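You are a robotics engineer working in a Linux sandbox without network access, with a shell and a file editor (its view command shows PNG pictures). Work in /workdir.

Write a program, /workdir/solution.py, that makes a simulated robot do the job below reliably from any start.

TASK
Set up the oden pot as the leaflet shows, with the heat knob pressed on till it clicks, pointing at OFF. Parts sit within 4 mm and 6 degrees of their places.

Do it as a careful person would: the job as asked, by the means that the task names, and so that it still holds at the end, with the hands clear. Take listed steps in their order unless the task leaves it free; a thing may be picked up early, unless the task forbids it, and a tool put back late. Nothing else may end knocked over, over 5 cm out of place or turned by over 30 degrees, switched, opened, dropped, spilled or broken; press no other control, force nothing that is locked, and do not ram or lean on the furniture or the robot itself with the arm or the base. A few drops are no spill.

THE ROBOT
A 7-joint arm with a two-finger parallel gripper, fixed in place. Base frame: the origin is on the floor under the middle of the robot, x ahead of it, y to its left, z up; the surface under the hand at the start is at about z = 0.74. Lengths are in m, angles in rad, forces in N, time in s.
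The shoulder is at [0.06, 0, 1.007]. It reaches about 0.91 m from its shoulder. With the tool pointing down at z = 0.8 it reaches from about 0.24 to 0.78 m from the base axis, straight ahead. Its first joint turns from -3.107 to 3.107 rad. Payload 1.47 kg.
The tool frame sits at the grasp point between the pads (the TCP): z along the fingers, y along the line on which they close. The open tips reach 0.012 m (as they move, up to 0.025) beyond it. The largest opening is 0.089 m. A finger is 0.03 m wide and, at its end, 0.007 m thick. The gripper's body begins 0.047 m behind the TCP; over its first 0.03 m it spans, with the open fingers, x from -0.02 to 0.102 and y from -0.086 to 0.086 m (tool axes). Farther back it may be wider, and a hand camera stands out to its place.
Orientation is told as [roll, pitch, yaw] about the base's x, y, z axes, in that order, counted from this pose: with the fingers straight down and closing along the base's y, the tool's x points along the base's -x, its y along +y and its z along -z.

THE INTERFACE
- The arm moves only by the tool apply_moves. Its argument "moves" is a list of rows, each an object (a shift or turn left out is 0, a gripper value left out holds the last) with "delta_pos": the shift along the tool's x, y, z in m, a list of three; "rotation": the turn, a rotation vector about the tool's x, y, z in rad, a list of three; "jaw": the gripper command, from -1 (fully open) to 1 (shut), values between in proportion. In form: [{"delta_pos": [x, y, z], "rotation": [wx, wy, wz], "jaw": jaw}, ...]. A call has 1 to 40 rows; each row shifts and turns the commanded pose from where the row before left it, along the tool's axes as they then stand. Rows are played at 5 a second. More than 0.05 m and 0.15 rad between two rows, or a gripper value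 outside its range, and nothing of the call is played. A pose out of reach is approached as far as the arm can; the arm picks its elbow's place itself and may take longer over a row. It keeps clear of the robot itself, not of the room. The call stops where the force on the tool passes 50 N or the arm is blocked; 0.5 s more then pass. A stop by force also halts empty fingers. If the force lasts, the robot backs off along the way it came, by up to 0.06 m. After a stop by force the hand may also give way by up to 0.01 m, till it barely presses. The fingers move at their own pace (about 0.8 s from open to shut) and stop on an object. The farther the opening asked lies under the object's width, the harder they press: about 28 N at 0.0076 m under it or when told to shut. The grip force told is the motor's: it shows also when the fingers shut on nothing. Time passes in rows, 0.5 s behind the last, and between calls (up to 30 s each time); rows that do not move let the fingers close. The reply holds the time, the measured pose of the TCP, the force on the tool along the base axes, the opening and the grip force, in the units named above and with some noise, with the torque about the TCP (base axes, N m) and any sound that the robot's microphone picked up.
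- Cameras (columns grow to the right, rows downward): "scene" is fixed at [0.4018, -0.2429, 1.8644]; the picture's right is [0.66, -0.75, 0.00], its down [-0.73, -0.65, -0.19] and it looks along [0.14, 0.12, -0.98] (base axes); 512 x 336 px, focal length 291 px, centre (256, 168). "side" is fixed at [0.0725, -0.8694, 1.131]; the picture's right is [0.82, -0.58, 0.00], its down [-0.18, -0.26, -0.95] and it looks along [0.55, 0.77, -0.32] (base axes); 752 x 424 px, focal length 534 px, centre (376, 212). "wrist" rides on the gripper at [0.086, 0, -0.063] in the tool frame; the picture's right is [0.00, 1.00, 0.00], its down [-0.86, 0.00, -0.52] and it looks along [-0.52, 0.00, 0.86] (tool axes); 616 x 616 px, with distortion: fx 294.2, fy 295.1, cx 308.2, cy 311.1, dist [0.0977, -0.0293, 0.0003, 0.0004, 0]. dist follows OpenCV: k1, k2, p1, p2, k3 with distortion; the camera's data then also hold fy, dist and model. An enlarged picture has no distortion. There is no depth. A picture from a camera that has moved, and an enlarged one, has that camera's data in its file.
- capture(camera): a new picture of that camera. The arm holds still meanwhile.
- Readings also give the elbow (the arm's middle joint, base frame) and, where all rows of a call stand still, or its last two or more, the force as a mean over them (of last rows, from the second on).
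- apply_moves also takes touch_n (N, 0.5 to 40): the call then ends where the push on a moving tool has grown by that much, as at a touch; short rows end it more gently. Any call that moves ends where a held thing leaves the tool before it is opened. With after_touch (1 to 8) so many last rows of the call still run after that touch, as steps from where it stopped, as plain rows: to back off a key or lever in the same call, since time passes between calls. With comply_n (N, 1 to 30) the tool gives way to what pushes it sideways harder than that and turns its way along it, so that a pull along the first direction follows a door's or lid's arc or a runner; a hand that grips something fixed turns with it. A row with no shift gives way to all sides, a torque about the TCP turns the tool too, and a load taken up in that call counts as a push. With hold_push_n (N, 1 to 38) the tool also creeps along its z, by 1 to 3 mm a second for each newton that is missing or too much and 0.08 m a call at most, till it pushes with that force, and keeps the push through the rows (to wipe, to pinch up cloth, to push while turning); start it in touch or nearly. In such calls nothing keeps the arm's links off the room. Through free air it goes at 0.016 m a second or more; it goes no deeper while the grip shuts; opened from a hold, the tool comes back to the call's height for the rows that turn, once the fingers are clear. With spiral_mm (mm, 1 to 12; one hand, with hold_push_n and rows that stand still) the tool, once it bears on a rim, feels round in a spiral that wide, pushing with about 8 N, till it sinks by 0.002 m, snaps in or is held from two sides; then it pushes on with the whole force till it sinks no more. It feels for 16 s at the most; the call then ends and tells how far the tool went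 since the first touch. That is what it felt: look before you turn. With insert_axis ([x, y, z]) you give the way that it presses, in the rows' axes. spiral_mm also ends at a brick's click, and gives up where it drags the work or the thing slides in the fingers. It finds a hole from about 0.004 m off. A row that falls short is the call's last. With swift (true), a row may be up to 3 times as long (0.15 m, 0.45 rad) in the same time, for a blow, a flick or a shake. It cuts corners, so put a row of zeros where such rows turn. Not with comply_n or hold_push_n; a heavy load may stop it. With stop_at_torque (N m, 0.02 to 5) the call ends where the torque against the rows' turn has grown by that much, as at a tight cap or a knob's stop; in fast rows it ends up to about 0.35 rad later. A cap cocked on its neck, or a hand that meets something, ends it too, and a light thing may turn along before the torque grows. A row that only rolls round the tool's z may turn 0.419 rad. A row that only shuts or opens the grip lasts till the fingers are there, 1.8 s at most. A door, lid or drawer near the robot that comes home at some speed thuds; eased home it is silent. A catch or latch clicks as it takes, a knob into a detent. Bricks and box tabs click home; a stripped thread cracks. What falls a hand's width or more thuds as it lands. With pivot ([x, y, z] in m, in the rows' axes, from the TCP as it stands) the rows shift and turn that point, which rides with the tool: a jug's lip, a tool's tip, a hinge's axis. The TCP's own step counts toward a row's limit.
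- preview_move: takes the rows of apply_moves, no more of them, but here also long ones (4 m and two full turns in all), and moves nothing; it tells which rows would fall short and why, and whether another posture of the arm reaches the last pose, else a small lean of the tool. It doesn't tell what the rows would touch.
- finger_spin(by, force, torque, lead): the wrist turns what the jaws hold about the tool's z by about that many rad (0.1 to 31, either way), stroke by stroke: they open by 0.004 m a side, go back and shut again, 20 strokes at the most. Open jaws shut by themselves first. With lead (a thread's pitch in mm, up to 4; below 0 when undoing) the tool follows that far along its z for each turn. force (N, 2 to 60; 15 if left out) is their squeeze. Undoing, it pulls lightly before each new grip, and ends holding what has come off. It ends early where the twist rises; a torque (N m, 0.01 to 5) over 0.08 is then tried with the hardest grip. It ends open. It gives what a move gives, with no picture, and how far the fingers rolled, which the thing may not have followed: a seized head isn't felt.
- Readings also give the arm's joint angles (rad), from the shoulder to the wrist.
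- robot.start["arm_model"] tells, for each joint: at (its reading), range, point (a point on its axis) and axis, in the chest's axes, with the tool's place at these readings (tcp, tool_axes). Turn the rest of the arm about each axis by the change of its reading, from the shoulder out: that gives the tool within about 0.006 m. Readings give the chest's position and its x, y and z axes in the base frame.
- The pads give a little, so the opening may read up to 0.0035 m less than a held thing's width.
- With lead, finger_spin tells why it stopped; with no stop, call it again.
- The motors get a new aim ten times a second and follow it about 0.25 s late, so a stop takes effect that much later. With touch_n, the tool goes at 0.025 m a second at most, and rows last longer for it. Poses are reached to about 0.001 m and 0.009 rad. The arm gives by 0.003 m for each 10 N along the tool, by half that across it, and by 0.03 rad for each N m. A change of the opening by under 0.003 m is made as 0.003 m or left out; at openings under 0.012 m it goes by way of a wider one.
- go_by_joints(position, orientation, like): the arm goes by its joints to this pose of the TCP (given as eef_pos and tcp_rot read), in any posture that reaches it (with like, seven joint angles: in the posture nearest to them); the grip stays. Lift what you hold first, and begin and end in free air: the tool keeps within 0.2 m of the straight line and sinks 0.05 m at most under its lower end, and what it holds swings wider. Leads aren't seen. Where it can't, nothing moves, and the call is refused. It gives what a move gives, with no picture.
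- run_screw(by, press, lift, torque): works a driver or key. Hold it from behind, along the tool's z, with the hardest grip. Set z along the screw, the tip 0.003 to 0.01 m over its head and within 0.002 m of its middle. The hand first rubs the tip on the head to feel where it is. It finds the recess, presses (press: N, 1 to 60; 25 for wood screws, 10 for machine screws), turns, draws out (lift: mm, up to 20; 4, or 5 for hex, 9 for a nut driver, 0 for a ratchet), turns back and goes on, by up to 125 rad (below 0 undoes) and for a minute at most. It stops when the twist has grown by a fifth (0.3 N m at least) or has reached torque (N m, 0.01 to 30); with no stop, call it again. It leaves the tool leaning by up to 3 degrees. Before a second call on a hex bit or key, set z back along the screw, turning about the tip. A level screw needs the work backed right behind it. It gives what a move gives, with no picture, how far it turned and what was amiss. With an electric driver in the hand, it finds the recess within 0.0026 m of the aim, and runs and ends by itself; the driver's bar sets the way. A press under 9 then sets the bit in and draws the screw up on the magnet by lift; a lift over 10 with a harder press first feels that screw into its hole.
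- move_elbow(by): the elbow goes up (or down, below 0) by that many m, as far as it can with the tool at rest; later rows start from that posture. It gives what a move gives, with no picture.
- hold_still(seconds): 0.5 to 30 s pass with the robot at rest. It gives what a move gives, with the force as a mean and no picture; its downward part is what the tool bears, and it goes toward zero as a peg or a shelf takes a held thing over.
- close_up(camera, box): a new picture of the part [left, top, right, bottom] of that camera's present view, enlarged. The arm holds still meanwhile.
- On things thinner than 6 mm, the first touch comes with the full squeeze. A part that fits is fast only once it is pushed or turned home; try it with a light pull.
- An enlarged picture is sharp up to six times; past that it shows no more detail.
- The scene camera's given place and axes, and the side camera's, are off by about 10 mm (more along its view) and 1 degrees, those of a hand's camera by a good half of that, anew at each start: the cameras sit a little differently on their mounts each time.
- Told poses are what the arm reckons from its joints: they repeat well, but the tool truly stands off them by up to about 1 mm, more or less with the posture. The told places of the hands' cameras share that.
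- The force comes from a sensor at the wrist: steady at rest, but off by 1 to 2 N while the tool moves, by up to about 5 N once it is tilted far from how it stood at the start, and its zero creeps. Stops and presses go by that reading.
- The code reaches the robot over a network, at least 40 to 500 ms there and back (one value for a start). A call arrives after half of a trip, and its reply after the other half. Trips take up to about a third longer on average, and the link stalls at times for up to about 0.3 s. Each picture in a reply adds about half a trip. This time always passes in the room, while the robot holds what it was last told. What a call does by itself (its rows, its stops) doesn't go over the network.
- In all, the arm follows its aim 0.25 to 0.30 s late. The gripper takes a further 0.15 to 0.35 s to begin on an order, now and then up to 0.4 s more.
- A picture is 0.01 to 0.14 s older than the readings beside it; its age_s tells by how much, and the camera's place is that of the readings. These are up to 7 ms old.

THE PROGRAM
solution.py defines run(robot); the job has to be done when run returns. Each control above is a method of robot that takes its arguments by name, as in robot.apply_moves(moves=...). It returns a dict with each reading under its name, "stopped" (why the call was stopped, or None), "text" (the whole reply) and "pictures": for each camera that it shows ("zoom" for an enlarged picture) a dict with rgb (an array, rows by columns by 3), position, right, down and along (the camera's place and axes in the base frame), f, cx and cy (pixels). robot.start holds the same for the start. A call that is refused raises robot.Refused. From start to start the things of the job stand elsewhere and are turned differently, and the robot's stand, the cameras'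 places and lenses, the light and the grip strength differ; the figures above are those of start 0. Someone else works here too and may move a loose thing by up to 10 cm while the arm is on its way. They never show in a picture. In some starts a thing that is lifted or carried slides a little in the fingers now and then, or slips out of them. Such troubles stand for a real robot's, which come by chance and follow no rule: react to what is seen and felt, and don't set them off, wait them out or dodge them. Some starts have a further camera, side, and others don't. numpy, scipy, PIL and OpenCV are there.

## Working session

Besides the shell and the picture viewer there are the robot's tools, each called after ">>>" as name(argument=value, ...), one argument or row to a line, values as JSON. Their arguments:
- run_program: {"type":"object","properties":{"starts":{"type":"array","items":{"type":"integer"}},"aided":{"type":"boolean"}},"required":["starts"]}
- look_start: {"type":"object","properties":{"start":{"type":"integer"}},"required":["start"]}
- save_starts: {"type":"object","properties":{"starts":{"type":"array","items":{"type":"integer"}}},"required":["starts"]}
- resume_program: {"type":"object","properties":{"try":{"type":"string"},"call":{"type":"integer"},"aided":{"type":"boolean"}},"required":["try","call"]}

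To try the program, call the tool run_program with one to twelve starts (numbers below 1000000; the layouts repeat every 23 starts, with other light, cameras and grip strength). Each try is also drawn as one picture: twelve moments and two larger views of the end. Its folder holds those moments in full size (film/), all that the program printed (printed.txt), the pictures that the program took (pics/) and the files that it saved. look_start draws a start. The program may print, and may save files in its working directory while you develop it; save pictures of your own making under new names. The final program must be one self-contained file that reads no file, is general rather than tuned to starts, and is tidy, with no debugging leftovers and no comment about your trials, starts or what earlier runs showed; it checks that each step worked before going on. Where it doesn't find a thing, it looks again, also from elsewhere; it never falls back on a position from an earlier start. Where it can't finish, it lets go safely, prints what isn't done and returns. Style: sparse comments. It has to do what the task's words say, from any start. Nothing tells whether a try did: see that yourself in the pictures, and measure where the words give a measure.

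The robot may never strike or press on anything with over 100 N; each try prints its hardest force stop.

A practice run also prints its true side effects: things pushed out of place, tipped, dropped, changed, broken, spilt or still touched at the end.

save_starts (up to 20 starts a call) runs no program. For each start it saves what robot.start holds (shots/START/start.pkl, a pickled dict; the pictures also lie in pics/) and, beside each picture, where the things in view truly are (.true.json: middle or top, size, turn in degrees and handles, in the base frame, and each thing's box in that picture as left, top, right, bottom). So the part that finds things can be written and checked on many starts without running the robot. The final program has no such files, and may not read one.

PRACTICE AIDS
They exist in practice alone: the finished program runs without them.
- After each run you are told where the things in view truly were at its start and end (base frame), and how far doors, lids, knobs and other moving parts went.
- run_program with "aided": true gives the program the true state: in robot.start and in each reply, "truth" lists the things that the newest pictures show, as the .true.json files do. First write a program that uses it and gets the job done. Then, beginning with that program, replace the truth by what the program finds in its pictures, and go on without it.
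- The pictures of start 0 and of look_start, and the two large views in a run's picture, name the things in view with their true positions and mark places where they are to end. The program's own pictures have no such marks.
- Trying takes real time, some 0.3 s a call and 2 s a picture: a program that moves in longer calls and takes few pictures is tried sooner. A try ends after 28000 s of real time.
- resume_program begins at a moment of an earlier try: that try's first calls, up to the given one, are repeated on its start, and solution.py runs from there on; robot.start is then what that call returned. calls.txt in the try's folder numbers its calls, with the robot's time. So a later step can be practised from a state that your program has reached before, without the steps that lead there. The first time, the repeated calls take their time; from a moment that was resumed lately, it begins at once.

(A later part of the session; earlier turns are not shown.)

```bash
cd /workdir/dev; ls; wc -l src/*; cat build.sh; cat src/a_geom.py src/b_kinds.py
```

```text
base0.py
base1.py
build.sh
cal14.pkl
cal2_14.pkl
cal_005_start21.pkl
cal_006_start14.pkl
cals.pkl
chk.py
ed.py
er.py
er2.py
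i0.pkl
i1.pkl
lib.py
m.py
m2.py
m3.py
m4.py
m_heater.py
m_parts.py
mont.py
n.sh
o0.txt
o1.txt
off.py
par.sh
plantest.py
rel.py
resume.txt
src
src_014
src_017
src_020
src_028
src_030
st.py
t1.py
t10.py
t11.py
t12.py
t13.py
t14.py
t15.py
t16.py
t17.py
t18.py
t19.py
t2.py
t20.py
t21.py
t22.py
t23.py
t24.py
t25.py
t26.py
t27.py
t28.py
t29.py
t3.py
t30.py
t31.py
t32.py
t4.py
t5.py
t6.py
t7.py
t8.py
t9.py
tr.py
tt.py
world0.pkl
world1.pkl
   215 src/a_geom.py
   150 src/b_kinds.py
   147 src/c_arm.py
   140 src/d_view.py
   181 src/e_plan.py
   239 src/f_find.py
   802 src/g_job.py
    38 src/x1.py
    36 src/x_drops.py
    26 src/x_resume.py
    38 src/y_truth.py
    46 src/z_aid.py
    15 src/zz_run.py
  2073 total
cd /workdir/dev/src && cat [a-g]_*.py z_aid.py $1 zz_run.py > /workdir/solution.py && python -c "import ast;ast.parse(open('/workdir/solution.py').read())" && python -m pyflakes /workdir/solution.py 2>/dev/null | head
"""Sets up the oden pot in the leaflet's order, measuring everything with the hand camera."""
from collections import namedtuple
from itertools import chain, islice, product

import cv2
import numpy as np
from scipy.optimize import least_squares
from scipy.spatial import ConvexHull
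from scipy.spatial.transform import Rotation

MM = 1e-3
PI = np.pi
TABLE = 0.74
SHOULDER = np.array([0.06, 0.0])
DOWN = np.diag([1.0, -1.0, -1.0])
RANDOM = np.random.default_rng(0)


class Trouble(Exception):
    """A step did not work out."""


class Stuck(Exception):
    """There is no way to go on."""


# ---------------------------------------------------------------- geometry

def turn(vector):
    return cv2.Rodrigues(np.array(vector, float))[0]


def about_z(angle):
    return turn([0, 0, angle])


def rotvec(R):
    return Rotation.from_matrix(R[:3, :3]).as_rotvec()


def frame(position=(0, 0, 0), R=np.eye(3)):
    T = np.eye(4)
    T[:3, :3], T[:3, 3] = R, position
    return T


def straight(T):
    """Takes the rounding errors out of a frame."""
    return frame(T[:3, 3], turn(rotvec(T)))


def upright(x, y, z, yaw=0.0):
    return frame((x, y, z), about_z(yaw))


def inverse(T):
    return frame(-T[:3, :3].T @ T[:3, 3], T[:3, :3].T)


def apply(T, points):
    return np.asarray(points) @ T[:3, :3].T + T[:3, 3]


def shifted(T, x=0.0, y=0.0, z=0.0):
    return frame((x, y, z)) @ T


def yaw_of(T):
    return np.arctan2(T[1, 0] - T[0, 1], T[0, 0] + T[1, 1])


def tilt_of(T):
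    return np.arccos(np.clip(T[2, 2], -1, 1))


def wrap(angle, period=2 * PI):
    return (angle + period / 2) % period - period / 2


def unit(vectors):
    return vectors / (np.linalg.norm(vectors, axis=-1, keepdims=True) + 1e-12)


def to_polar(T):
    """Radius, azimuth, height, lean (two values) and heading of a tool pose, seen from the shoulder."""
    x, y = T[:2, 3] - SHOULDER
    azimuth = np.arctan2(y, x)
    R = about_z(-azimuth) @ T[:3, :3]
    lean = unit(np.cross([0, 0, -1.0], R[:, 2])) * np.arccos(np.clip(-R[2, 2], -1, 1))
    flat = turn(-lean) @ R
    return np.array([np.hypot(x, y), azimuth, T[2, 3], lean[0], lean[1], np.arctan2(flat[1, 0], flat[0, 0])])


def from_polar(state):
    radius, azimuth, height, lean_x, lean_y, heading = state
    x, y = SHOULDER + radius * np.array([np.cos(azimuth), np.sin(azimuth)])
    return frame((x, y, height), about_z(azimuth) @ turn([lean_x, lean_y, 0]) @ about_z(heading) @ DOWN)


def oblong(x0, x1, y0, y1, z):
    return np.array([[x0, y0, z], [x1, y0, z], [x1, y1, z], [x0, y1, z]]) * MM


def ring(radius, z, x=0.0, y=0.0, count=16):
    a = (np.arange(count) + 0.5) * 2 * PI / count
    return np.c_[x + radius * np.cos(a), y + radius * np.sin(a), np.full(count, z)] * MM


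def along(a, b, spacing):
    return np.linspace(a, b, int(np.linalg.norm(b - a) / spacing) + 2)


class Solid:
    """A convex body between two outlines."""

    def __init__(self, first, second):
        self.first, self.second = first, second
        self.corners = np.vstack([first, second])
        self.planes = np.unique(ConvexHull(self.corners).equations.round(6), axis=0)

    def skin(self, spacing):
        """Points on its sides and ends."""
        rims = []
        for outline in (self.first, self.second):
            centre = outline.mean(0)
            for share in np.linspace(0, 1, int(np.abs(outline - centre).max() / spacing) + 2)[1:-1]:
                rims.append(centre + share * (outline - centre))
        for share in np.linspace(0, 1, int(np.abs(self.second - self.first).max() / spacing) + 2):
            rims.append(self.first + share * (self.second - self.first))
        return np.vstack([along(a, b, spacing)[1:] for rim in rims for a, b in zip(rim, np.roll(rim, 1, 0))])

    def hides(self, eye, points, margin):
        """Which points are behind it, seen from the eye; a margin above zero swells it."""
        normals, offsets = self.planes[:, :3], self.planes[:, 3] - margin
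        here, there = points @ normals.T + offsets, normals @ eye + offsets
        cross = here / np.where(here == there, 1e-12, here - there)
        enter = np.where(here > 0, np.where(there > 0, 2, cross), 0).max(1)
        leave = np.where((here <= 0) & (there > 0), cross, 1).min(1)
        return enter < leave

    def distances(self, eye, rays):
        """How far along each ray it lies; infinite where the ray misses it."""
        planes = self.planes.astype(np.float32)
        rates = planes[:, :3] @ rays.T
        cross = -(planes[:, :3] @ eye + planes[:, 3])[:, None] / np.where(rates == 0, 1e-9, rates)
        enter, leave = np.where(rates < 0, cross, 0).max(0), np.where(rates >= 0, cross, np.inf).min(0)
        return np.where(enter < leave, enter, np.inf)


def box(x0, x1, y0, y1, z0, z1):
    return Solid(oblong(x0, x1, y0, y1, z0), oblong(x0, x1, y0, y1, z1))


def drum(r0, r1, z0, z1, x=0.0, y=0.0):
    return Solid(ring(r0, z0, x, y), ring(r1, z1, x, y))


def tray(x, y, wall, floor, top):
    return [box(-x, x, -y, y, 0, floor), box(-x, x, -y, wall - y, 0, top), box(-x, x, y - wall, y, 0, top),
            box(-x, wall - x, -y, y, 0, top), box(x - wall, x, -y, y, 0, top)]


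# An edge point is a row: place, direction, the normals of its two faces, and 1 if it only shows as a contour.

UP = np.array([0, 0, 1.0])


def stroke(a, b, first, second, spacing=5.0, contour=0):
    a, b = np.array(a, float), np.array(b, float)
    count = max(2, int(np.linalg.norm(b - a) / spacing))
    points = a + (b - a) * np.linspace(0, 1, count + 2)[1:-1, None]
    return np.c_[points * MM, np.tile(np.r_[unit(b - a), first, second, contour], (count, 1))]


def outline(corners, normal, spacing=5.0):
    return np.vstack([stroke(a, b, normal, normal, spacing) for a, b in zip(corners, np.roll(corners, -1, 0))])


def brim(x0, x1, y0, y1, z, up=1, out=1, spacing=5.0):
    """The four edges between a level face and the walls that face out or in."""
    corners = oblong(x0, x1, y0, y1, z) / MM
    return np.vstack([stroke(a, b, up * UP, out * unit(np.cross(b - a, UP)), spacing)
                      for a, b in zip(corners, np.roll(corners, -1, 0))])


def posts(x, y, z0, z1, spacing=5.0):
    return np.vstack([stroke((i * x, j * y, z0), (i * x, j * y, z1), (i, 0, 0), (0, j, 0), spacing)
                      for i, j in product((1, -1), repeat=2)])


def circle(radius, z, first=(0, 1), second=(0, 1), x=0.0, y=0.0, count=36):
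    """The faces' normals are given as outward and upward parts."""
    out = ring(1 / MM, 0, count=count)
    return np.c_[ring(radius, z, x, y, count), np.cross(UP, out), first[0] * out + first[1] * UP,
                 second[0] * out + second[1] * UP, np.zeros(count)]


def flank(r0, r1, z0, z1, spacing=5.0):
    out = ring(1 / MM, 0, count=32)
    normals = np.roll(out, 1, 0) + out + 2 * (r0 - r1) / (z1 - z0) * UP
    return np.vstack([stroke(r0 * o + z0 * UP, r1 * o + z1 * UP, a, b, spacing, 1)
                      for o, a, b in zip(out, normals, np.roll(normals, -1, 0))])


def dots(places, z):
    """Points that show from all sides."""
    return np.array([[x * MM, y * MM, z * MM, 1, 0, 0, *UP, *-UP, 0] for x, y in places])


def facing(edges, eyes):
    """Which edge points are turned to each eye."""
    first, second = [eyes @ n.T > (n * edges[:, :3]).sum(1) for n in (edges[:, 6:9], edges[:, 9:12])]
    return np.where(edges[:, 12] > 0, first != second, first | second)


# ---------------------------------------------------------------- the things (mm, from the middle of their foot)

# across: the closing line's angle, None on round things; floor: lowest height for the fingertips;
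# slack: how far the closing line may be off, so that the thing turns into line; rough: a cost, on grips that
# only serve to set it down elsewhere; side: the roll about x after which this is a grip from above.
Grip = namedtuple('Grip', 'x y across floor width opening slack rough side', defaults=(0.0, 0.0, 0.0))


# Bounds on warmth, greenness and brightness, counted from the table's colour.
COLOURS = {'table': ((-1, -1, -9), (0.1, 1, 9)), 'grey': ((0.22, -0.04, -9), (0.52, 0.04, 9)),
           'white': ((0.22, -0.04, 0.15), (0.52, 0.04, 9)), 'dark': ((0.2, -0.04, -9), (0.5, 0.06, -0.15)),
           'wood': ((0.58, 0.025, -9), (1.2, 0.16, 9)), 'brown': ((0.55, -0.2, -9), (1.3, -0.02, 0.3)),
           'cool': ((-1, -1, -9), (0.5, 1, 9)), 'warm': ((0.35, -0.03, -9), (1.2, 0.16, 9)),
           'copper': ((1.0, -1, -9), (9, 0.02, -0.1)), 'yellow': ((0.4, 0.05, -9), (1.5, 1, 9))}


class Kind:
    """period: the turn after which it looks the same; sides: the quarter turns by which it can topple."""

    def __init__(self, name, solids, edges, paint, period, grips=(), details=(), sides=0):
        self.name, self.solids, self.period, self.grips, self.sides = name, solids, period, grips, sides
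        self.round = any(grip.across is None for grip in grips)
        self.edges = np.vstack([*edges, *details])
        self.sketch = np.random.default_rng(0).permutation(np.vstack(edges))[:200]
        self.paint = np.vstack([np.zeros((0, 13))] + list(paint.values()))
        self.tints = np.array([list(COLOURS).index(colour) for colour, spots in paint.items() for _ in spots], int)
        self.skin = np.vstack([solid.skin(0.012) for solid in solids])
        self.height = self.skin[:, 2].max()
        self.radius = np.linalg.norm(self.skin[:, :2], axis=1).max()
        self.middle = frame((0, 0, self.height / 2))

    def rolled(self, angle):
        """A turn about the line through its middle along x."""
        return self.middle @ frame(R=turn([angle, 0, 0])) @ inverse(self.middle)


def divider(name, half, slots, mouth, spots):
    """The slots run from the middle height to the edge at the height of the mouth."""
    edges, holes = [posts(half, 1.5, 0, 56), brim(-half, half, -1.5, 1.5, 56 - mouth, up=np.sign(28 - mouth))], []
    for left, right in zip([-half] + [x + 4.3 for x in slots], [x - 4.3 for x in slots] + [half]):
        edges.append(brim(left, right, -1.5, 1.5, mouth, up=np.sign(mouth - 28)))
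    for side, x, end in product((1, -1), slots, (1, -1)):
        edges.append(stroke((x + 2.2 * end, 1.5 * side, 28), (x + 2.2 * end, 1.5 * side, 5 + 0.82 * mouth), (0, side, 0), (0, side, 0), 3))
    for side, column, z in product((1, -1), range(-8, 9), (32.1, 43.4)):
        x = 12.05 * column
        if abs(x) < half - 8 and min(abs(x - slot) for slot in slots) > 6:
            holes += [np.r_[(x + 2 * i) * MM, 1.5 * side * MM, (z + 2 * j) * MM, j, 0, i, 0, side, 0, 0, side, 0, 0]
                      for i, j in ((1, 0), (-1, 0), (0, 1), (0, -1))]
    grips = [Grip(x, 0, PI / 2, 30, 3, 15) for x in spots]
    grips += [Grip(x, 0, PI / 2, floor, 3, 15, 0, floor / 20 - 1, side)
              for x, floor, side in product((0, 42, -42, half - 24, 24 - half, half - 10, 10 - half), (30, 41, 49), (0, PI))]
    grips += [Grip(x, 0, PI / 2, 27.7, 56, 68, 0, 2, side) for x, side in product((0, 20, -20, 45, -45), (PI / 2, -PI / 2))]
    return Kind(name, [box(-half, half, -1.5, 1.5, 0, 56)], edges, {}, PI, grips, details=holes, sides=2)


def lid(name, period, pierced):
    grips = [Grip(x, 0, PI / 2, 17, 12, 35) for x in (0, 15, -15)]
    grips += [Grip(x, 0, PI / 2, 17, 12, 70, 0.9, 0.5) for x in (0, 25, -25)]
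    edges = [brim(-55, 55, -83, 83, 14), brim(-55, 55, -83, 83, 5.3, up=-1), brim(-45.5, 45.5, -5.5, 5.5, 35.5)]
    board, middle = dots(product((-49, 20, 49), (-76, -40, 0, 40, 76)), 12), dots(ring(9 / MM, 0, -16.3 / MM, 39.3 / MM, 5)[:, :2], 10)
    if pierced:
        edges.append(circle(27, 14, x=-16.3, y=39.3, count=60))
    paint = {'wood': board, 'cool': middle} if pierced else {'wood': np.vstack([board, middle, middle * np.r_[-1, -1, np.ones(11)]])}
    return Kind(name, [box(-55, 55, -83, 83, 5.3, 14), box(-46, 46, -6, 6, 14, 36), box(-45, 45, -70, 70, 0, 5.3)],
                edges, paint, period, grips)


HEATER = Kind('oden heater',
              [box(-156, 156, -95, 95, 0, 24), box(-156, 156, -95, -83, 0, 70), box(-156, 156, 83, 95, 0, 70),
               box(-156, -144, -95, 95, 0, 70), box(82, 156, -95, 95, 0, 70), drum(3, 3, 70, 82, 119, -45),
               drum(25, 25, 70, 80, 119, 42)],
              [outline(oblong(84.2, 154.2, -80, -10, 70.3) / MM, UP, 3), circle(66, 24.7, x=-31, count=80), circle(19.8, 24.7, x=-31),
               brim(-155, 155, -94.4, 94.4, 70, spacing=8), circle(25, 80, x=119, y=42)],
              {'brown': dots([*product((-150, -75, 0, 75, 150), (-89, 89)), (-150, -30), (-150, 30), (95, 3), (145, 3)], 70),
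               'white': dots(product((100, 138), (-64, -45, -26)), 70), 'grey': circle(42, 24.7, x=-31, count=8)}, 2 * PI)
STAND = Kind('divider stand', [box(-65, 65, -50, 50, 0, 24)],
             [brim(-65, 65, -50, 50, 0, up=-1), posts(65, 50, 0, 24)]
             + [brim(-65, 65, *ends, 24, spacing=8) for ends in ((-50, -38.3), (-33.7, -2.3), (2.3, 33.7), (38.3, 50))],
             {'wood': dots(product((-56, -20, 20, 56), (-44, -18, 18, 44)), 22)}, PI)
LEAFLET = Kind('leaflet', [Solid(oblong(0, 193, -210, 210, 0), oblong(136, 142, -210, 210, 265))],
               [outline([(138, 210, 265), (0, 210, 1), (0, -210, 1), (138, -210, 265)], (-0.87, 0, 0.5), 10)],
               {'white': outline([(135, 204, 260), (3, 204, 6), (3, -204, 6), (135, -204, 260)], (-0.87, 0, 0.5), 40)}, 2 * PI)
KNOB = Kind('heat knob', [drum(17, 15.6, 0, 19.2)],
            [circle(15.6, 19.2, (1, 0.3)), circle(17, 0, (1, 0), (0, -1)), flank(17, 17, 0, 11, 3), circle(4, 0, (0, -1), (0, -1), count=16),
             outline([(4.25, 13.2, 20), (4.25, -4, 20), (0, -16.8, 20), (-4.25, -4, 20), (-4.25, 13.2, 20)], UP, 1.5)],
            {'dark': dots(product((-10, 10), (-6, 0, 6)), 15), 'white': stroke((0, -10, 20), (0, 14, 20), UP, UP, 7)},
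            2 * PI, [Grip(0, 0, None, 4, 34, 55), Grip(0, 0, None, 3, 34, 55, 0, 0.5, PI)], sides=2)
PAN = Kind('inner pan', tray(110, 80, 2.8, 3.5, 70),
           [brim(-110, 110, -80, 80, 70), brim(-107.2, 107.2, -77.2, 77.2, 70, out=-1), posts(110, 80, 0, 70, 8),
            brim(-110, 110, -80, 80, 0, up=-1, spacing=12), brim(-107.2, 107.2, -77.2, 77.2, 3.5, up=0, out=-1, spacing=12)],
           {'grey': dots(product((-100, -35, 35, 100), (-70, 0, 70)), 66)}, PI, [Grip(0, y, PI / 2, 48, 3, 25) for y in (78.6, -78.6)])
LONG = divider('long divider', 106, (-36.2, 36.2), 56, (0, 20, -20, 45, -45))
SHORT = divider('short divider', 76, (0,), 0, (28, -28, 42, -42))
SLOTS = ((LONG, 36), (SHORT, 0), (SHORT, -36))
RACK = Kind('loaded stand', STAND.solids + [box(-kind.radius / MM, kind.radius / MM, y - 1.5, y + 1.5, 10, 66) for kind, y in SLOTS],
            [brim(-kind.radius / MM, kind.radius / MM, y + 2.5, y + 5.5, 66) for kind, y in SLOTS] + [STAND.edges[::3]],
            {'warm': dots(product((-45, 0, 45), (-44, -18, 18)), 24)}, 2 * PI)
BASKET = Kind('tofu basket', tray(28, 28, 2, 3, 33) + [box(-25.3, 25.3, -2, 2, 0, 57)],
              [brim(-28, 28, -28, 28, 33, spacing=3), brim(-25.3, 25.3, -2, 2, 57, spacing=3), brim(-27, 27, -27, 27, 0, up=-1),
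               posts(27, 27, 0, 32), posts(25.3, 2, 35, 57)],
              {'copper': np.vstack([dots(product((-20, 20), repeat=2), z) for z in (6, 25)] + [dots([(-18, 0), (0, 0), (18, 0)], 48)])}, PI,
              [Grip(0, 0, PI / 2, 36, 4, 22), Grip(0, 0, PI / 2, 40, 4, 14), Grip(0, 0, PI / 2, 36, 4, 45, 0.6, 0.5),
               Grip(0, 0, 0, 8, 56, 84, 0.3, 0.5), Grip(0, 0, PI / 2, 8, 56, 84, 0.3, 0.5)], sides=1)
PIERCED = lid('pierced lid', 2 * PI, True)
PLAIN = lid('plain lid', PI, False)
WARMER = Kind('sake warmer', [drum(24.7, 24.7, 0, 125)],
              [circle(24.5, 125, (1, 0)), circle(21.5, 125), circle(24.9, 118, (1, 0), (1, 0)), circle(24.9, 100, (1, 0), (1, 0)),
               circle(24.5, 0, (1, 0), (0, -1)), flank(24.5, 24.5, 0, 125, 8)],
              {'yellow': circle(24.9, 109, (1, 0), (1, 0), count=16), 'dark': circle(12, 125, count=6)}, 0,
              [Grip(0, 0, None, 101, 49, 68), Grip(0, 0, None, 50, 49, 68, 0, 0.05)], sides=1)
MUSTARD = Kind('mustard pot', [drum(19, 23.2, 0, 14), drum(23.2, 23.2, 14, 40), drum(21, 18, 40, 46), drum(5, 6, 46, 55)],
               [circle(6, 55, (1, 0), count=16), circle(18.1, 45.9, (1, 1)), circle(20.7, 42.3, (1, 1), (1, 1)),
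                circle(23.2, 40, (1, 0), (1, 1)), circle(19, 0, (1, 0), (0, -1)), flank(23.2, 23.2, 16, 40)],
               {'yellow': circle(23.2, 26, (1, 0), (1, 0), count=16), 'brown': circle(12, 46, count=8)}, 0,
               [Grip(0, 0, None, 15, 46, 66)], sides=1)

FENCE = Kind('room beside the table', [box(0, 300, -600, 600, 0, 500)], [posts(1, 1, 0, 1)], {}, PI)


def joined(things):
    """The first thing with the others in it, as one kind that shows what is seen from above."""
    places = [inverse(things[0].pose) @ thing.pose for thing in things]
    solids = [Solid(apply(T, solid.first), apply(T, solid.second)) for T, thing in zip(places, things) for solid in thing.kind.solids]

    def from_above(rows, T):
        rows = np.c_[apply(T, rows[:, :3]), (rows[:, 3:12].reshape(-1, 3) @ T[:3, :3].T).reshape(-1, 9), rows[:, 12]]
        return rows[~np.any([solid.hides(UP, rows[:, :3], -0.001) for solid in solids], axis=0)]

    kind = things[0].kind
    paint = {list(COLOURS)[tint]: from_above(kind.paint[kind.tints == tint], places[0]) for tint in set(kind.tints)}
    return Kind(kind.name, solids, [from_above(thing.kind.edges, T) for T, thing in zip(places, things)], paint, kind.period)


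class Thing:
    """pose is None while it is not known; last is where it was then seen or lost; sure: it needs no closer look."""

    def __init__(self, kind, pose=None):
        self.kind, self.pose, self.last, self.sure, self.placed = kind, pose, None, False, False
        self.tries, self.cramped, self.failed_holds, self.past_pushes = 0, False, [], []

    def meets(self, points):
        local = apply(inverse(self.pose), points)
        return any((local @ solid.planes[:, :3].T + solid.planes[:, 3] < 0.001).all(1).any() for solid in self.kind.solids)

    def lose(self):
        self.last = self.last if self.pose is None else self.pose
        self.pose, self.sure, self.placed = None, False, False
```

```bash
cd /workdir/dev; cat src/c_arm.py src/d_view.py
```

```text
# ---------------------------------------------------------------- the arm

def tip_reach(width):
    """How far the fingertips stand beyond the TCP at an opening."""
    return np.interp(width / MM, [0, 12, 34, 50, 70, 89], [24.7, 25.3, 24.8, 23.1, 18.9, 12.5]) * MM


def finger_solids(width):
    """Each finger is a pad, a rib on its back and a knuckle."""
    half, tip = width / MM / 2, tip_reach(width) / MM
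    parts = [box(-15, 15, half, half + 7.3, tip - 38, tip), box(-7, 7, half, half + 15, tip - 38, tip - 8),
             Solid(oblong(-15, 15, half, half + 15, tip - 38), oblong(-15, 15, half, half + 42, -47))]
    return parts + [Solid(part.first * [1, -1, 1], part.second * [1, -1, 1]) for part in parts]


PALM = np.vstack([solid.skin(0.015) for solid in (box(-25, 25, -86, 86, -85, -47), box(0, 104, -30, 30, -95, -45),
                                                  drum(48, 48, -270, -85))])
BALL = unit(np.array([p for p in product(np.linspace(-1, 1, 7), repeat=3) if max(map(abs, p)) == 1 and p[2] <= 0]))
FELL_SHORT = 'the arm fell short'


class Arm:
    def __init__(self, robot):
        self.robot = robot
        start, model = robot.start, robot.start['arm_model']
        chest = frame(start['chest position'], np.array(start['chest axes']).T)
        self.zero, self.limits = np.array(model['at']), np.array(model['range'])
        self.pivots, self.axes = apply(chest, model['point']), unit(np.array(model['axis']) @ chest[:3, :3].T)
        self.tool = chest @ frame(model['tcp'], Rotation.from_matrix(np.array(model['tool_axes']).T).as_matrix())
        self.sounds = []
        self.read(start)
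        self.aim = self.pose

    def forward(self, joints):
        R, shift, pivots, axes = np.eye(3), np.zeros(3), [], []
        for pivot, axis, angle in zip(self.pivots, self.axes, joints - self.zero):
            pivots.append(R @ pivot + shift)
            axes.append(R @ axis)
            R = R @ turn(axis * angle)
            shift = pivots[-1] - R @ pivot
        return frame(shift, R) @ self.tool, np.array(pivots), np.array(axes)

    def solve(self, T):
        """Joint angles for a pose with the elbow up, or None where it is too near the arm's limits."""
        _, azimuth, _, _, _, heading = to_polar(T)
        joints = np.array([azimuth, 0.3, 0, 1.4, 0, 1.3, -heading])
        for _ in range(25):
            now, pivots, axes = self.forward(joints)
            error = np.r_[T[:3, 3] - now[:3, 3], cv2.Rodrigues(T[:3, :3] @ now[:3, :3].T)[0].ravel()]
            if np.abs(error).max() < 1e-4:
                inside = np.all(joints > self.limits[:, 0] + 0.1) and np.all(joints < self.limits[:, 1] - 0.1)
                return joints if inside and joints[3] > 0.66 and joints[5] > 0.12 and abs(joints[6]) < 2.7 else None
            jacobian = np.vstack([np.cross(axes, now[:3, 3] - pivots).T, axes.T])
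            jacobian[:, 2] = 0
            step = jacobian.T @ np.linalg.solve(jacobian @ jacobian.T + 1e-5 * np.eye(6), error)
            joints += step * min(1, 0.4 / np.abs(step).max())
            joints[3] = max(joints[3], 0.5)
        return None

    def within_reach(self, T):
        """The pose, leaned outward or righted as far as it takes to reach it."""
        state = to_polar(T)
        for angle, way in product(np.arange(0, 1.2, 0.04), ([0, 1], unit(state[3:5]))):
            leaned = from_polar(state - angle * np.r_[0, 0, 0, way, 0])
            if self.solve(leaned) is not None:
                return leaned
        return T

    def link_points(self, joints):
        pivots = self.forward(joints)[1]
        wrist, elbow = pivots[5], pivots[3]
        return np.vstack([wrist + 0.075 * BALL] + [wrist + s * (elbow - wrist) + 0.06 * BALL for s in (0.25, 0.5)])

    def read(self, reply):
        R = Rotation.from_euler('xyz', reply['tcp_rot']).as_matrix() @ np.diag([-1.0, 1, -1])
        self.reply, self.pose, self.width = reply, frame(reply['eef_pos'], R), reply['width']
        self.joints = np.array(reply['joint angles'])
        self.sounds += [reply['heard']] if reply.get('heard') else []
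        return reply

    def jump(self, T):
        """Goes to a pose by the joints, which also sets the posture right."""
        joints = self.solve(T)
        angles = Rotation.from_matrix(T[:3, :3] @ np.diag([-1.0, 1, -1])).as_euler('xyz')
        try:
            reply = self.robot.go_by_joints(position=T[:3, 3].tolist(), orientation=angles.tolist(),
                                            like=None if joints is None else joints.tolist())
        except self.robot.Refused:
            return False
        self.read(reply)
        self.aim = self.pose if reply['stopped'] else T
        return not reply['stopped']

    def play(self, poses, **options):
        """Runs through the poses, a row each; tells why it was stopped, if it was."""
        for first in range(0, len(poses), 40):
            batch = [self.aim] + list(poses[first:first + 40])
            steps = [inverse(a) @ b for a, b in zip(batch, batch[1:])]
            rows = [{'delta_pos': step[:3, 3].tolist(), 'rotation': rotvec(step).tolist()} for step in steps]
            stopped = self.read(self.robot.apply_moves(moves=rows, **options))['stopped']
            self.aim = batch[-1]
            if 'out of reach' in self.reply['text'] or np.linalg.norm((self.aim - self.pose)[:3, 3]) > 0.03:
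                stopped = stopped or FELL_SHORT
            if stopped:
                kept = np.linalg.norm(rotvec(inverse(self.aim) @ self.pose)) < 0.012
                self.aim = frame(self.pose[:3, 3], (self.aim if kept else self.pose)[:3, :3])
                return stopped
        return None

    def line(self, T, pace=0.02, **options):
        shift, twist = T[:3, 3] - self.aim[:3, 3], rotvec(inverse(self.aim) @ T)
        count = int(max(np.linalg.norm(shift) / pace, np.linalg.norm(twist) / 0.07)) + 1
        shares = np.arange(1, count + 1) / count
        return self.play([frame(self.aim[:3, 3] + s * shift, self.aim[:3, :3] @ turn(s * twist)) for s in shares], **options)

    def settle(self, T):
        """Goes to a nearby pose and takes out any drift between the aim and the measured pose."""
        for _ in range(3):
            stopped = self.line(T)
            error = inverse(T) @ self.pose
            if stopped or (np.linalg.norm(error[:3, 3]) < 0.001 and np.linalg.norm(rotvec(error)) < 0.01):
                return stopped
            self.aim = self.pose
        return None

    def set_opening(self, width):
        self.read(self.robot.apply_moves(moves=[{'jaw': float(np.clip(1 - width / 0.0445, -1, 1))}, {}]))
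        return self.width

    def feel(self):
        return np.array(self.read(self.robot.hold_still(seconds=0.5))['mean force'])


def spread(states, pace):
    """Rows through polar waypoints, easing off at each one."""
    poses = []
    for a, b in zip(states, states[1:]):
        change = b - a
        length = max(np.linalg.norm(change[:3] * [1, max(a[0], b[0]), 1]) / pace,
                     (abs(change[1] + change[5]) + np.linalg.norm(change[3:5]) + 0.5 * abs(change[1])) / (2.8 * pace))
        if length > 0.01:
            weights = np.ones(int(length) + 2)
            weights[[0, -1]] = 0.5
            poses += [from_polar(a + share * change) for share in np.cumsum(weights) / weights.sum()]
    return poses


# ---------------------------------------------------------------- pictures

CAMERA = frame((0.0862, 0, -0.0631), np.array([[0, 1, 0], [-0.8556, 0, -0.5177], [-0.5177, 0, 0.8556]]).T)
BINS = 8
WIDE = (0.007, 0.005, 0.003, 0.002, 0.001)


def nudge(step):
    return frame(step[:3], turn(step[3:]))


class View:
    """A picture of the hand camera. The mount correction is shared by all views and changes in place."""

    def __init__(self, picture, mount, tool, width):
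        self.mount, self.tool, self.width = mount, tool, width
        axes = np.array([picture['right'], picture['down'], picture['along']]).T
        self.told = frame(apply(tool, CAMERA[:3, 3]), Rotation.from_matrix(axes).as_matrix())
        self.lens = np.array([[picture['f'], 0, picture['cx'] - 0.5],
                              [0, picture.get('fy', picture['f']), picture['cy'] - 0.5], [0, 0, 1]])
        self.rgb = np.ascontiguousarray(picture['rgb'])
        if picture.get('dist') is not None:
            bent, self.lens = self.lens, self.lens @ np.diag([1.06, 1.06, 1])
            maps = cv2.initUndistortRectifyMap(bent, np.array(picture['dist'], float), None, self.lens,
                                               self.rgb.shape[1::-1], cv2.CV_32FC1)
            self.rgb = cv2.remap(self.rgb, *maps, cv2.INTER_CUBIC, borderMode=cv2.BORDER_REPLICATE)
        self.size = np.array(self.rgb.shape[1::-1])
        self.image = cv2.GaussianBlur(np.sqrt(self.rgb.astype(np.float32) + 8), (0, 0), 0.8)
        self.cached = None

    def clues(self, table):
        self.cached = self.cached or Clues(self, table)
        return self.cached

    def camera(self):
        return self.told @ nudge(self.mount)

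    def matrix(self):
        return self.lens @ inverse(self.camera())[:3]

    def project(self, points):
        matrix = self.matrix()
        pixels = points @ matrix[:, :3].T + matrix[:, 3]
        return pixels[..., :2] / np.maximum(pixels[..., 2:], 0.01)

    def shown(self, kind, pose, others):
        """The edge points of a thing that nothing hides in this picture."""
        eye = self.camera()[:3, 3]
        edges = kind.edges[facing(kind.edges, apply(inverse(pose), eye))]
        pixels = self.project(apply(pose, edges[:, :3]))
        edges = edges[((pixels > 6) & (pixels < self.size - 6)).all(1)]
        covers = [(pose, kind.solids, -0.001), (self.tool, finger_solids(self.width), 0.001)]
        for place, solids, margin in covers + [(other.pose, other.kind.solids, 0.0005) for other in others]:
            there, points = apply(inverse(place), eye), apply(inverse(place) @ pose, edges[:, :3])
            edges = edges[~np.any([solid.hides(there, points, margin) for solid in solids], axis=0)]
        return edges

    def trace(self, edges, pose, span):
        """Seeks each edge across its course. Gives the planes of sight through the finds, and their contrast."""
        points = apply(pose, edges[:, :3])
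        pixels = self.project(points)
        course = unit(self.project(points + 1e-4 * edges[:, 3:6] @ pose[:3, :3].T) - pixels)
        across = course[:, ::-1] * [1, -1]
        reach = np.clip(span * self.lens[0, 0] / apply(inverse(self.camera()), points)[:, 2], 1.5, 24)[:, None]
        steps = np.arange(-np.ceil(reach.max()) - 2, np.ceil(reach.max()) + 2.1, 0.5)
        grid = (pixels[:, None, None] + steps[:, None, None] * across[:, None, None]
                + np.arange(-2, 3)[:, None] * course[:, None, None]).astype(np.float32).reshape(len(points), -1, 2)
        profile = cv2.remap(self.image, grid[..., 0], grid[..., 1], cv2.INTER_LINEAR, borderMode=cv2.BORDER_REPLICATE)
        profile = profile.reshape(len(points), -1, 5, 3).mean(2)
        slope = np.linalg.norm(profile[:, 2:] - profile[:, :-2], axis=2)
        left, middle, right, steps = slope[:, :-2], slope[:, 1:-1], slope[:, 2:], steps[2:-2]
        merit = ((middle >= left) & (middle > right)) * middle / (middle + 1) * np.exp(-(steps / reach) ** 2) * (abs(steps) <= reach)
        best = np.arange(len(points)), merit.argmax(1)
        offset = steps[best[1]] + 0.25 * (left - right)[best] / np.minimum((left - 2 * middle + right)[best], -1e-6)
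        lines = np.c_[across, -(across * pixels).sum(1) - offset]
        return unit(lines @ self.lens), middle[best] * (merit[best] > 0)


Sight = namedtuple('Sight', 'view points planes contrast')


def sights_of(kind, pose, views, others, span):
    shown = [(view, view.shown(kind, pose, others)) for view in views]
    return [Sight(view, edges[:, :3], *view.trace(edges, pose, span)) for view, edges in shown if len(edges) > 5]


def misses(sight, pose):
    """How far the model's points lie from the edges found, and how far they may."""
    local = apply(inverse(sight.view.camera()) @ pose, sight.points)
    return (local * sight.planes).sum(1), 0.0002 + 0.5 * local[:, 2] / sight.view.lens[0, 0], local


def adjust(pose, sights, prior, freedom, span, mount_freedom=None):
    """Moves a pose onto the edges found. freedom is a frame and the six spreads of the prior in it."""
    axes, spreads = freedom
    for _ in range(5):
        away = inverse(axes) @ pose @ inverse(prior) @ axes
        weights = 1 / np.r_[spreads, np.full(6, 1e-9) if mount_freedom is None else mount_freedom] ** 2
        normal = np.diag(weights)
        pull = -weights * np.r_[away[:3, 3], rotvec(away), sights[0].view.mount * (mount_freedom is not None)]
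        for sight in sights:
            miss, noise, local = misses(sight, pose)
            to_axes = inverse(axes) @ sight.view.camera()
            planes = sight.planes @ to_axes[:3, :3].T
            slopes = np.c_[planes, np.cross(apply(to_axes, local), planes), -sight.planes, np.cross(sight.planes, local)]
            trust = np.clip(sight.contrast / 0.5 - 0.3, 0, 1) / (1 + (miss / (0.6 * noise + 0.2 * span)) ** 2) ** 2
            trust *= min(1, 40 / len(miss)) / noise ** 2
            normal += slopes.T @ (trust[:, None] * slopes)
            pull -= slopes.T @ (trust * miss)
        step = np.linalg.solve(normal, pull)
        pose = axes @ nudge(step[:6]) @ inverse(axes) @ pose
        if mount_freedom is not None:
            sights[0].view.mount += step[6:]
    return straight(pose)


def fit(kind, pose, views, others, freedom, prior=None, spans=(0.003, 0.002, 0.0012, 0.0008), mount_freedom=None):
    """The pose that best matches the edges, and the share of the visible edges that it explains."""
    prior = pose if prior is None else prior
    for span in spans:
        sights = sights_of(kind, pose, views, others, span)
        if not sights:
            return pose, 0.0
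        pose = adjust(pose, sights, prior, freedom, span, mount_freedom)
    hits = [(abs(miss) < 1.5 * noise) & (sight.contrast > 0.3) for sight in sights for miss, noise, _ in [misses(sight, pose)]]
    return pose, np.concatenate(hits).sum() / (sum(map(len, hits)) + 10)


def polish(kind, pose, views, others, spreads):
    """Fits a pose that is nearly right, from several starts: the two edges of a thin wall are easily mixed up."""
    fits = []
    for step in [0] if kind in (LONG, SHORT) else [0.0018] if kind in (PAN, BASKET) else [0.0018, 0.0045]:
        fits += [fit(kind, pose @ frame((x, y, 0)), views, others, (pose, spreads), pose, (0.0015, 0.001, 0.0008))
                 for x, y in product({0, step, -step}, repeat=2)]
        best = max(fits, key=lambda found: found[1] - 25 * np.linalg.norm((found[0] - pose)[:3, 3]))
        if best[1] > 0.75:
            break
    return best
```

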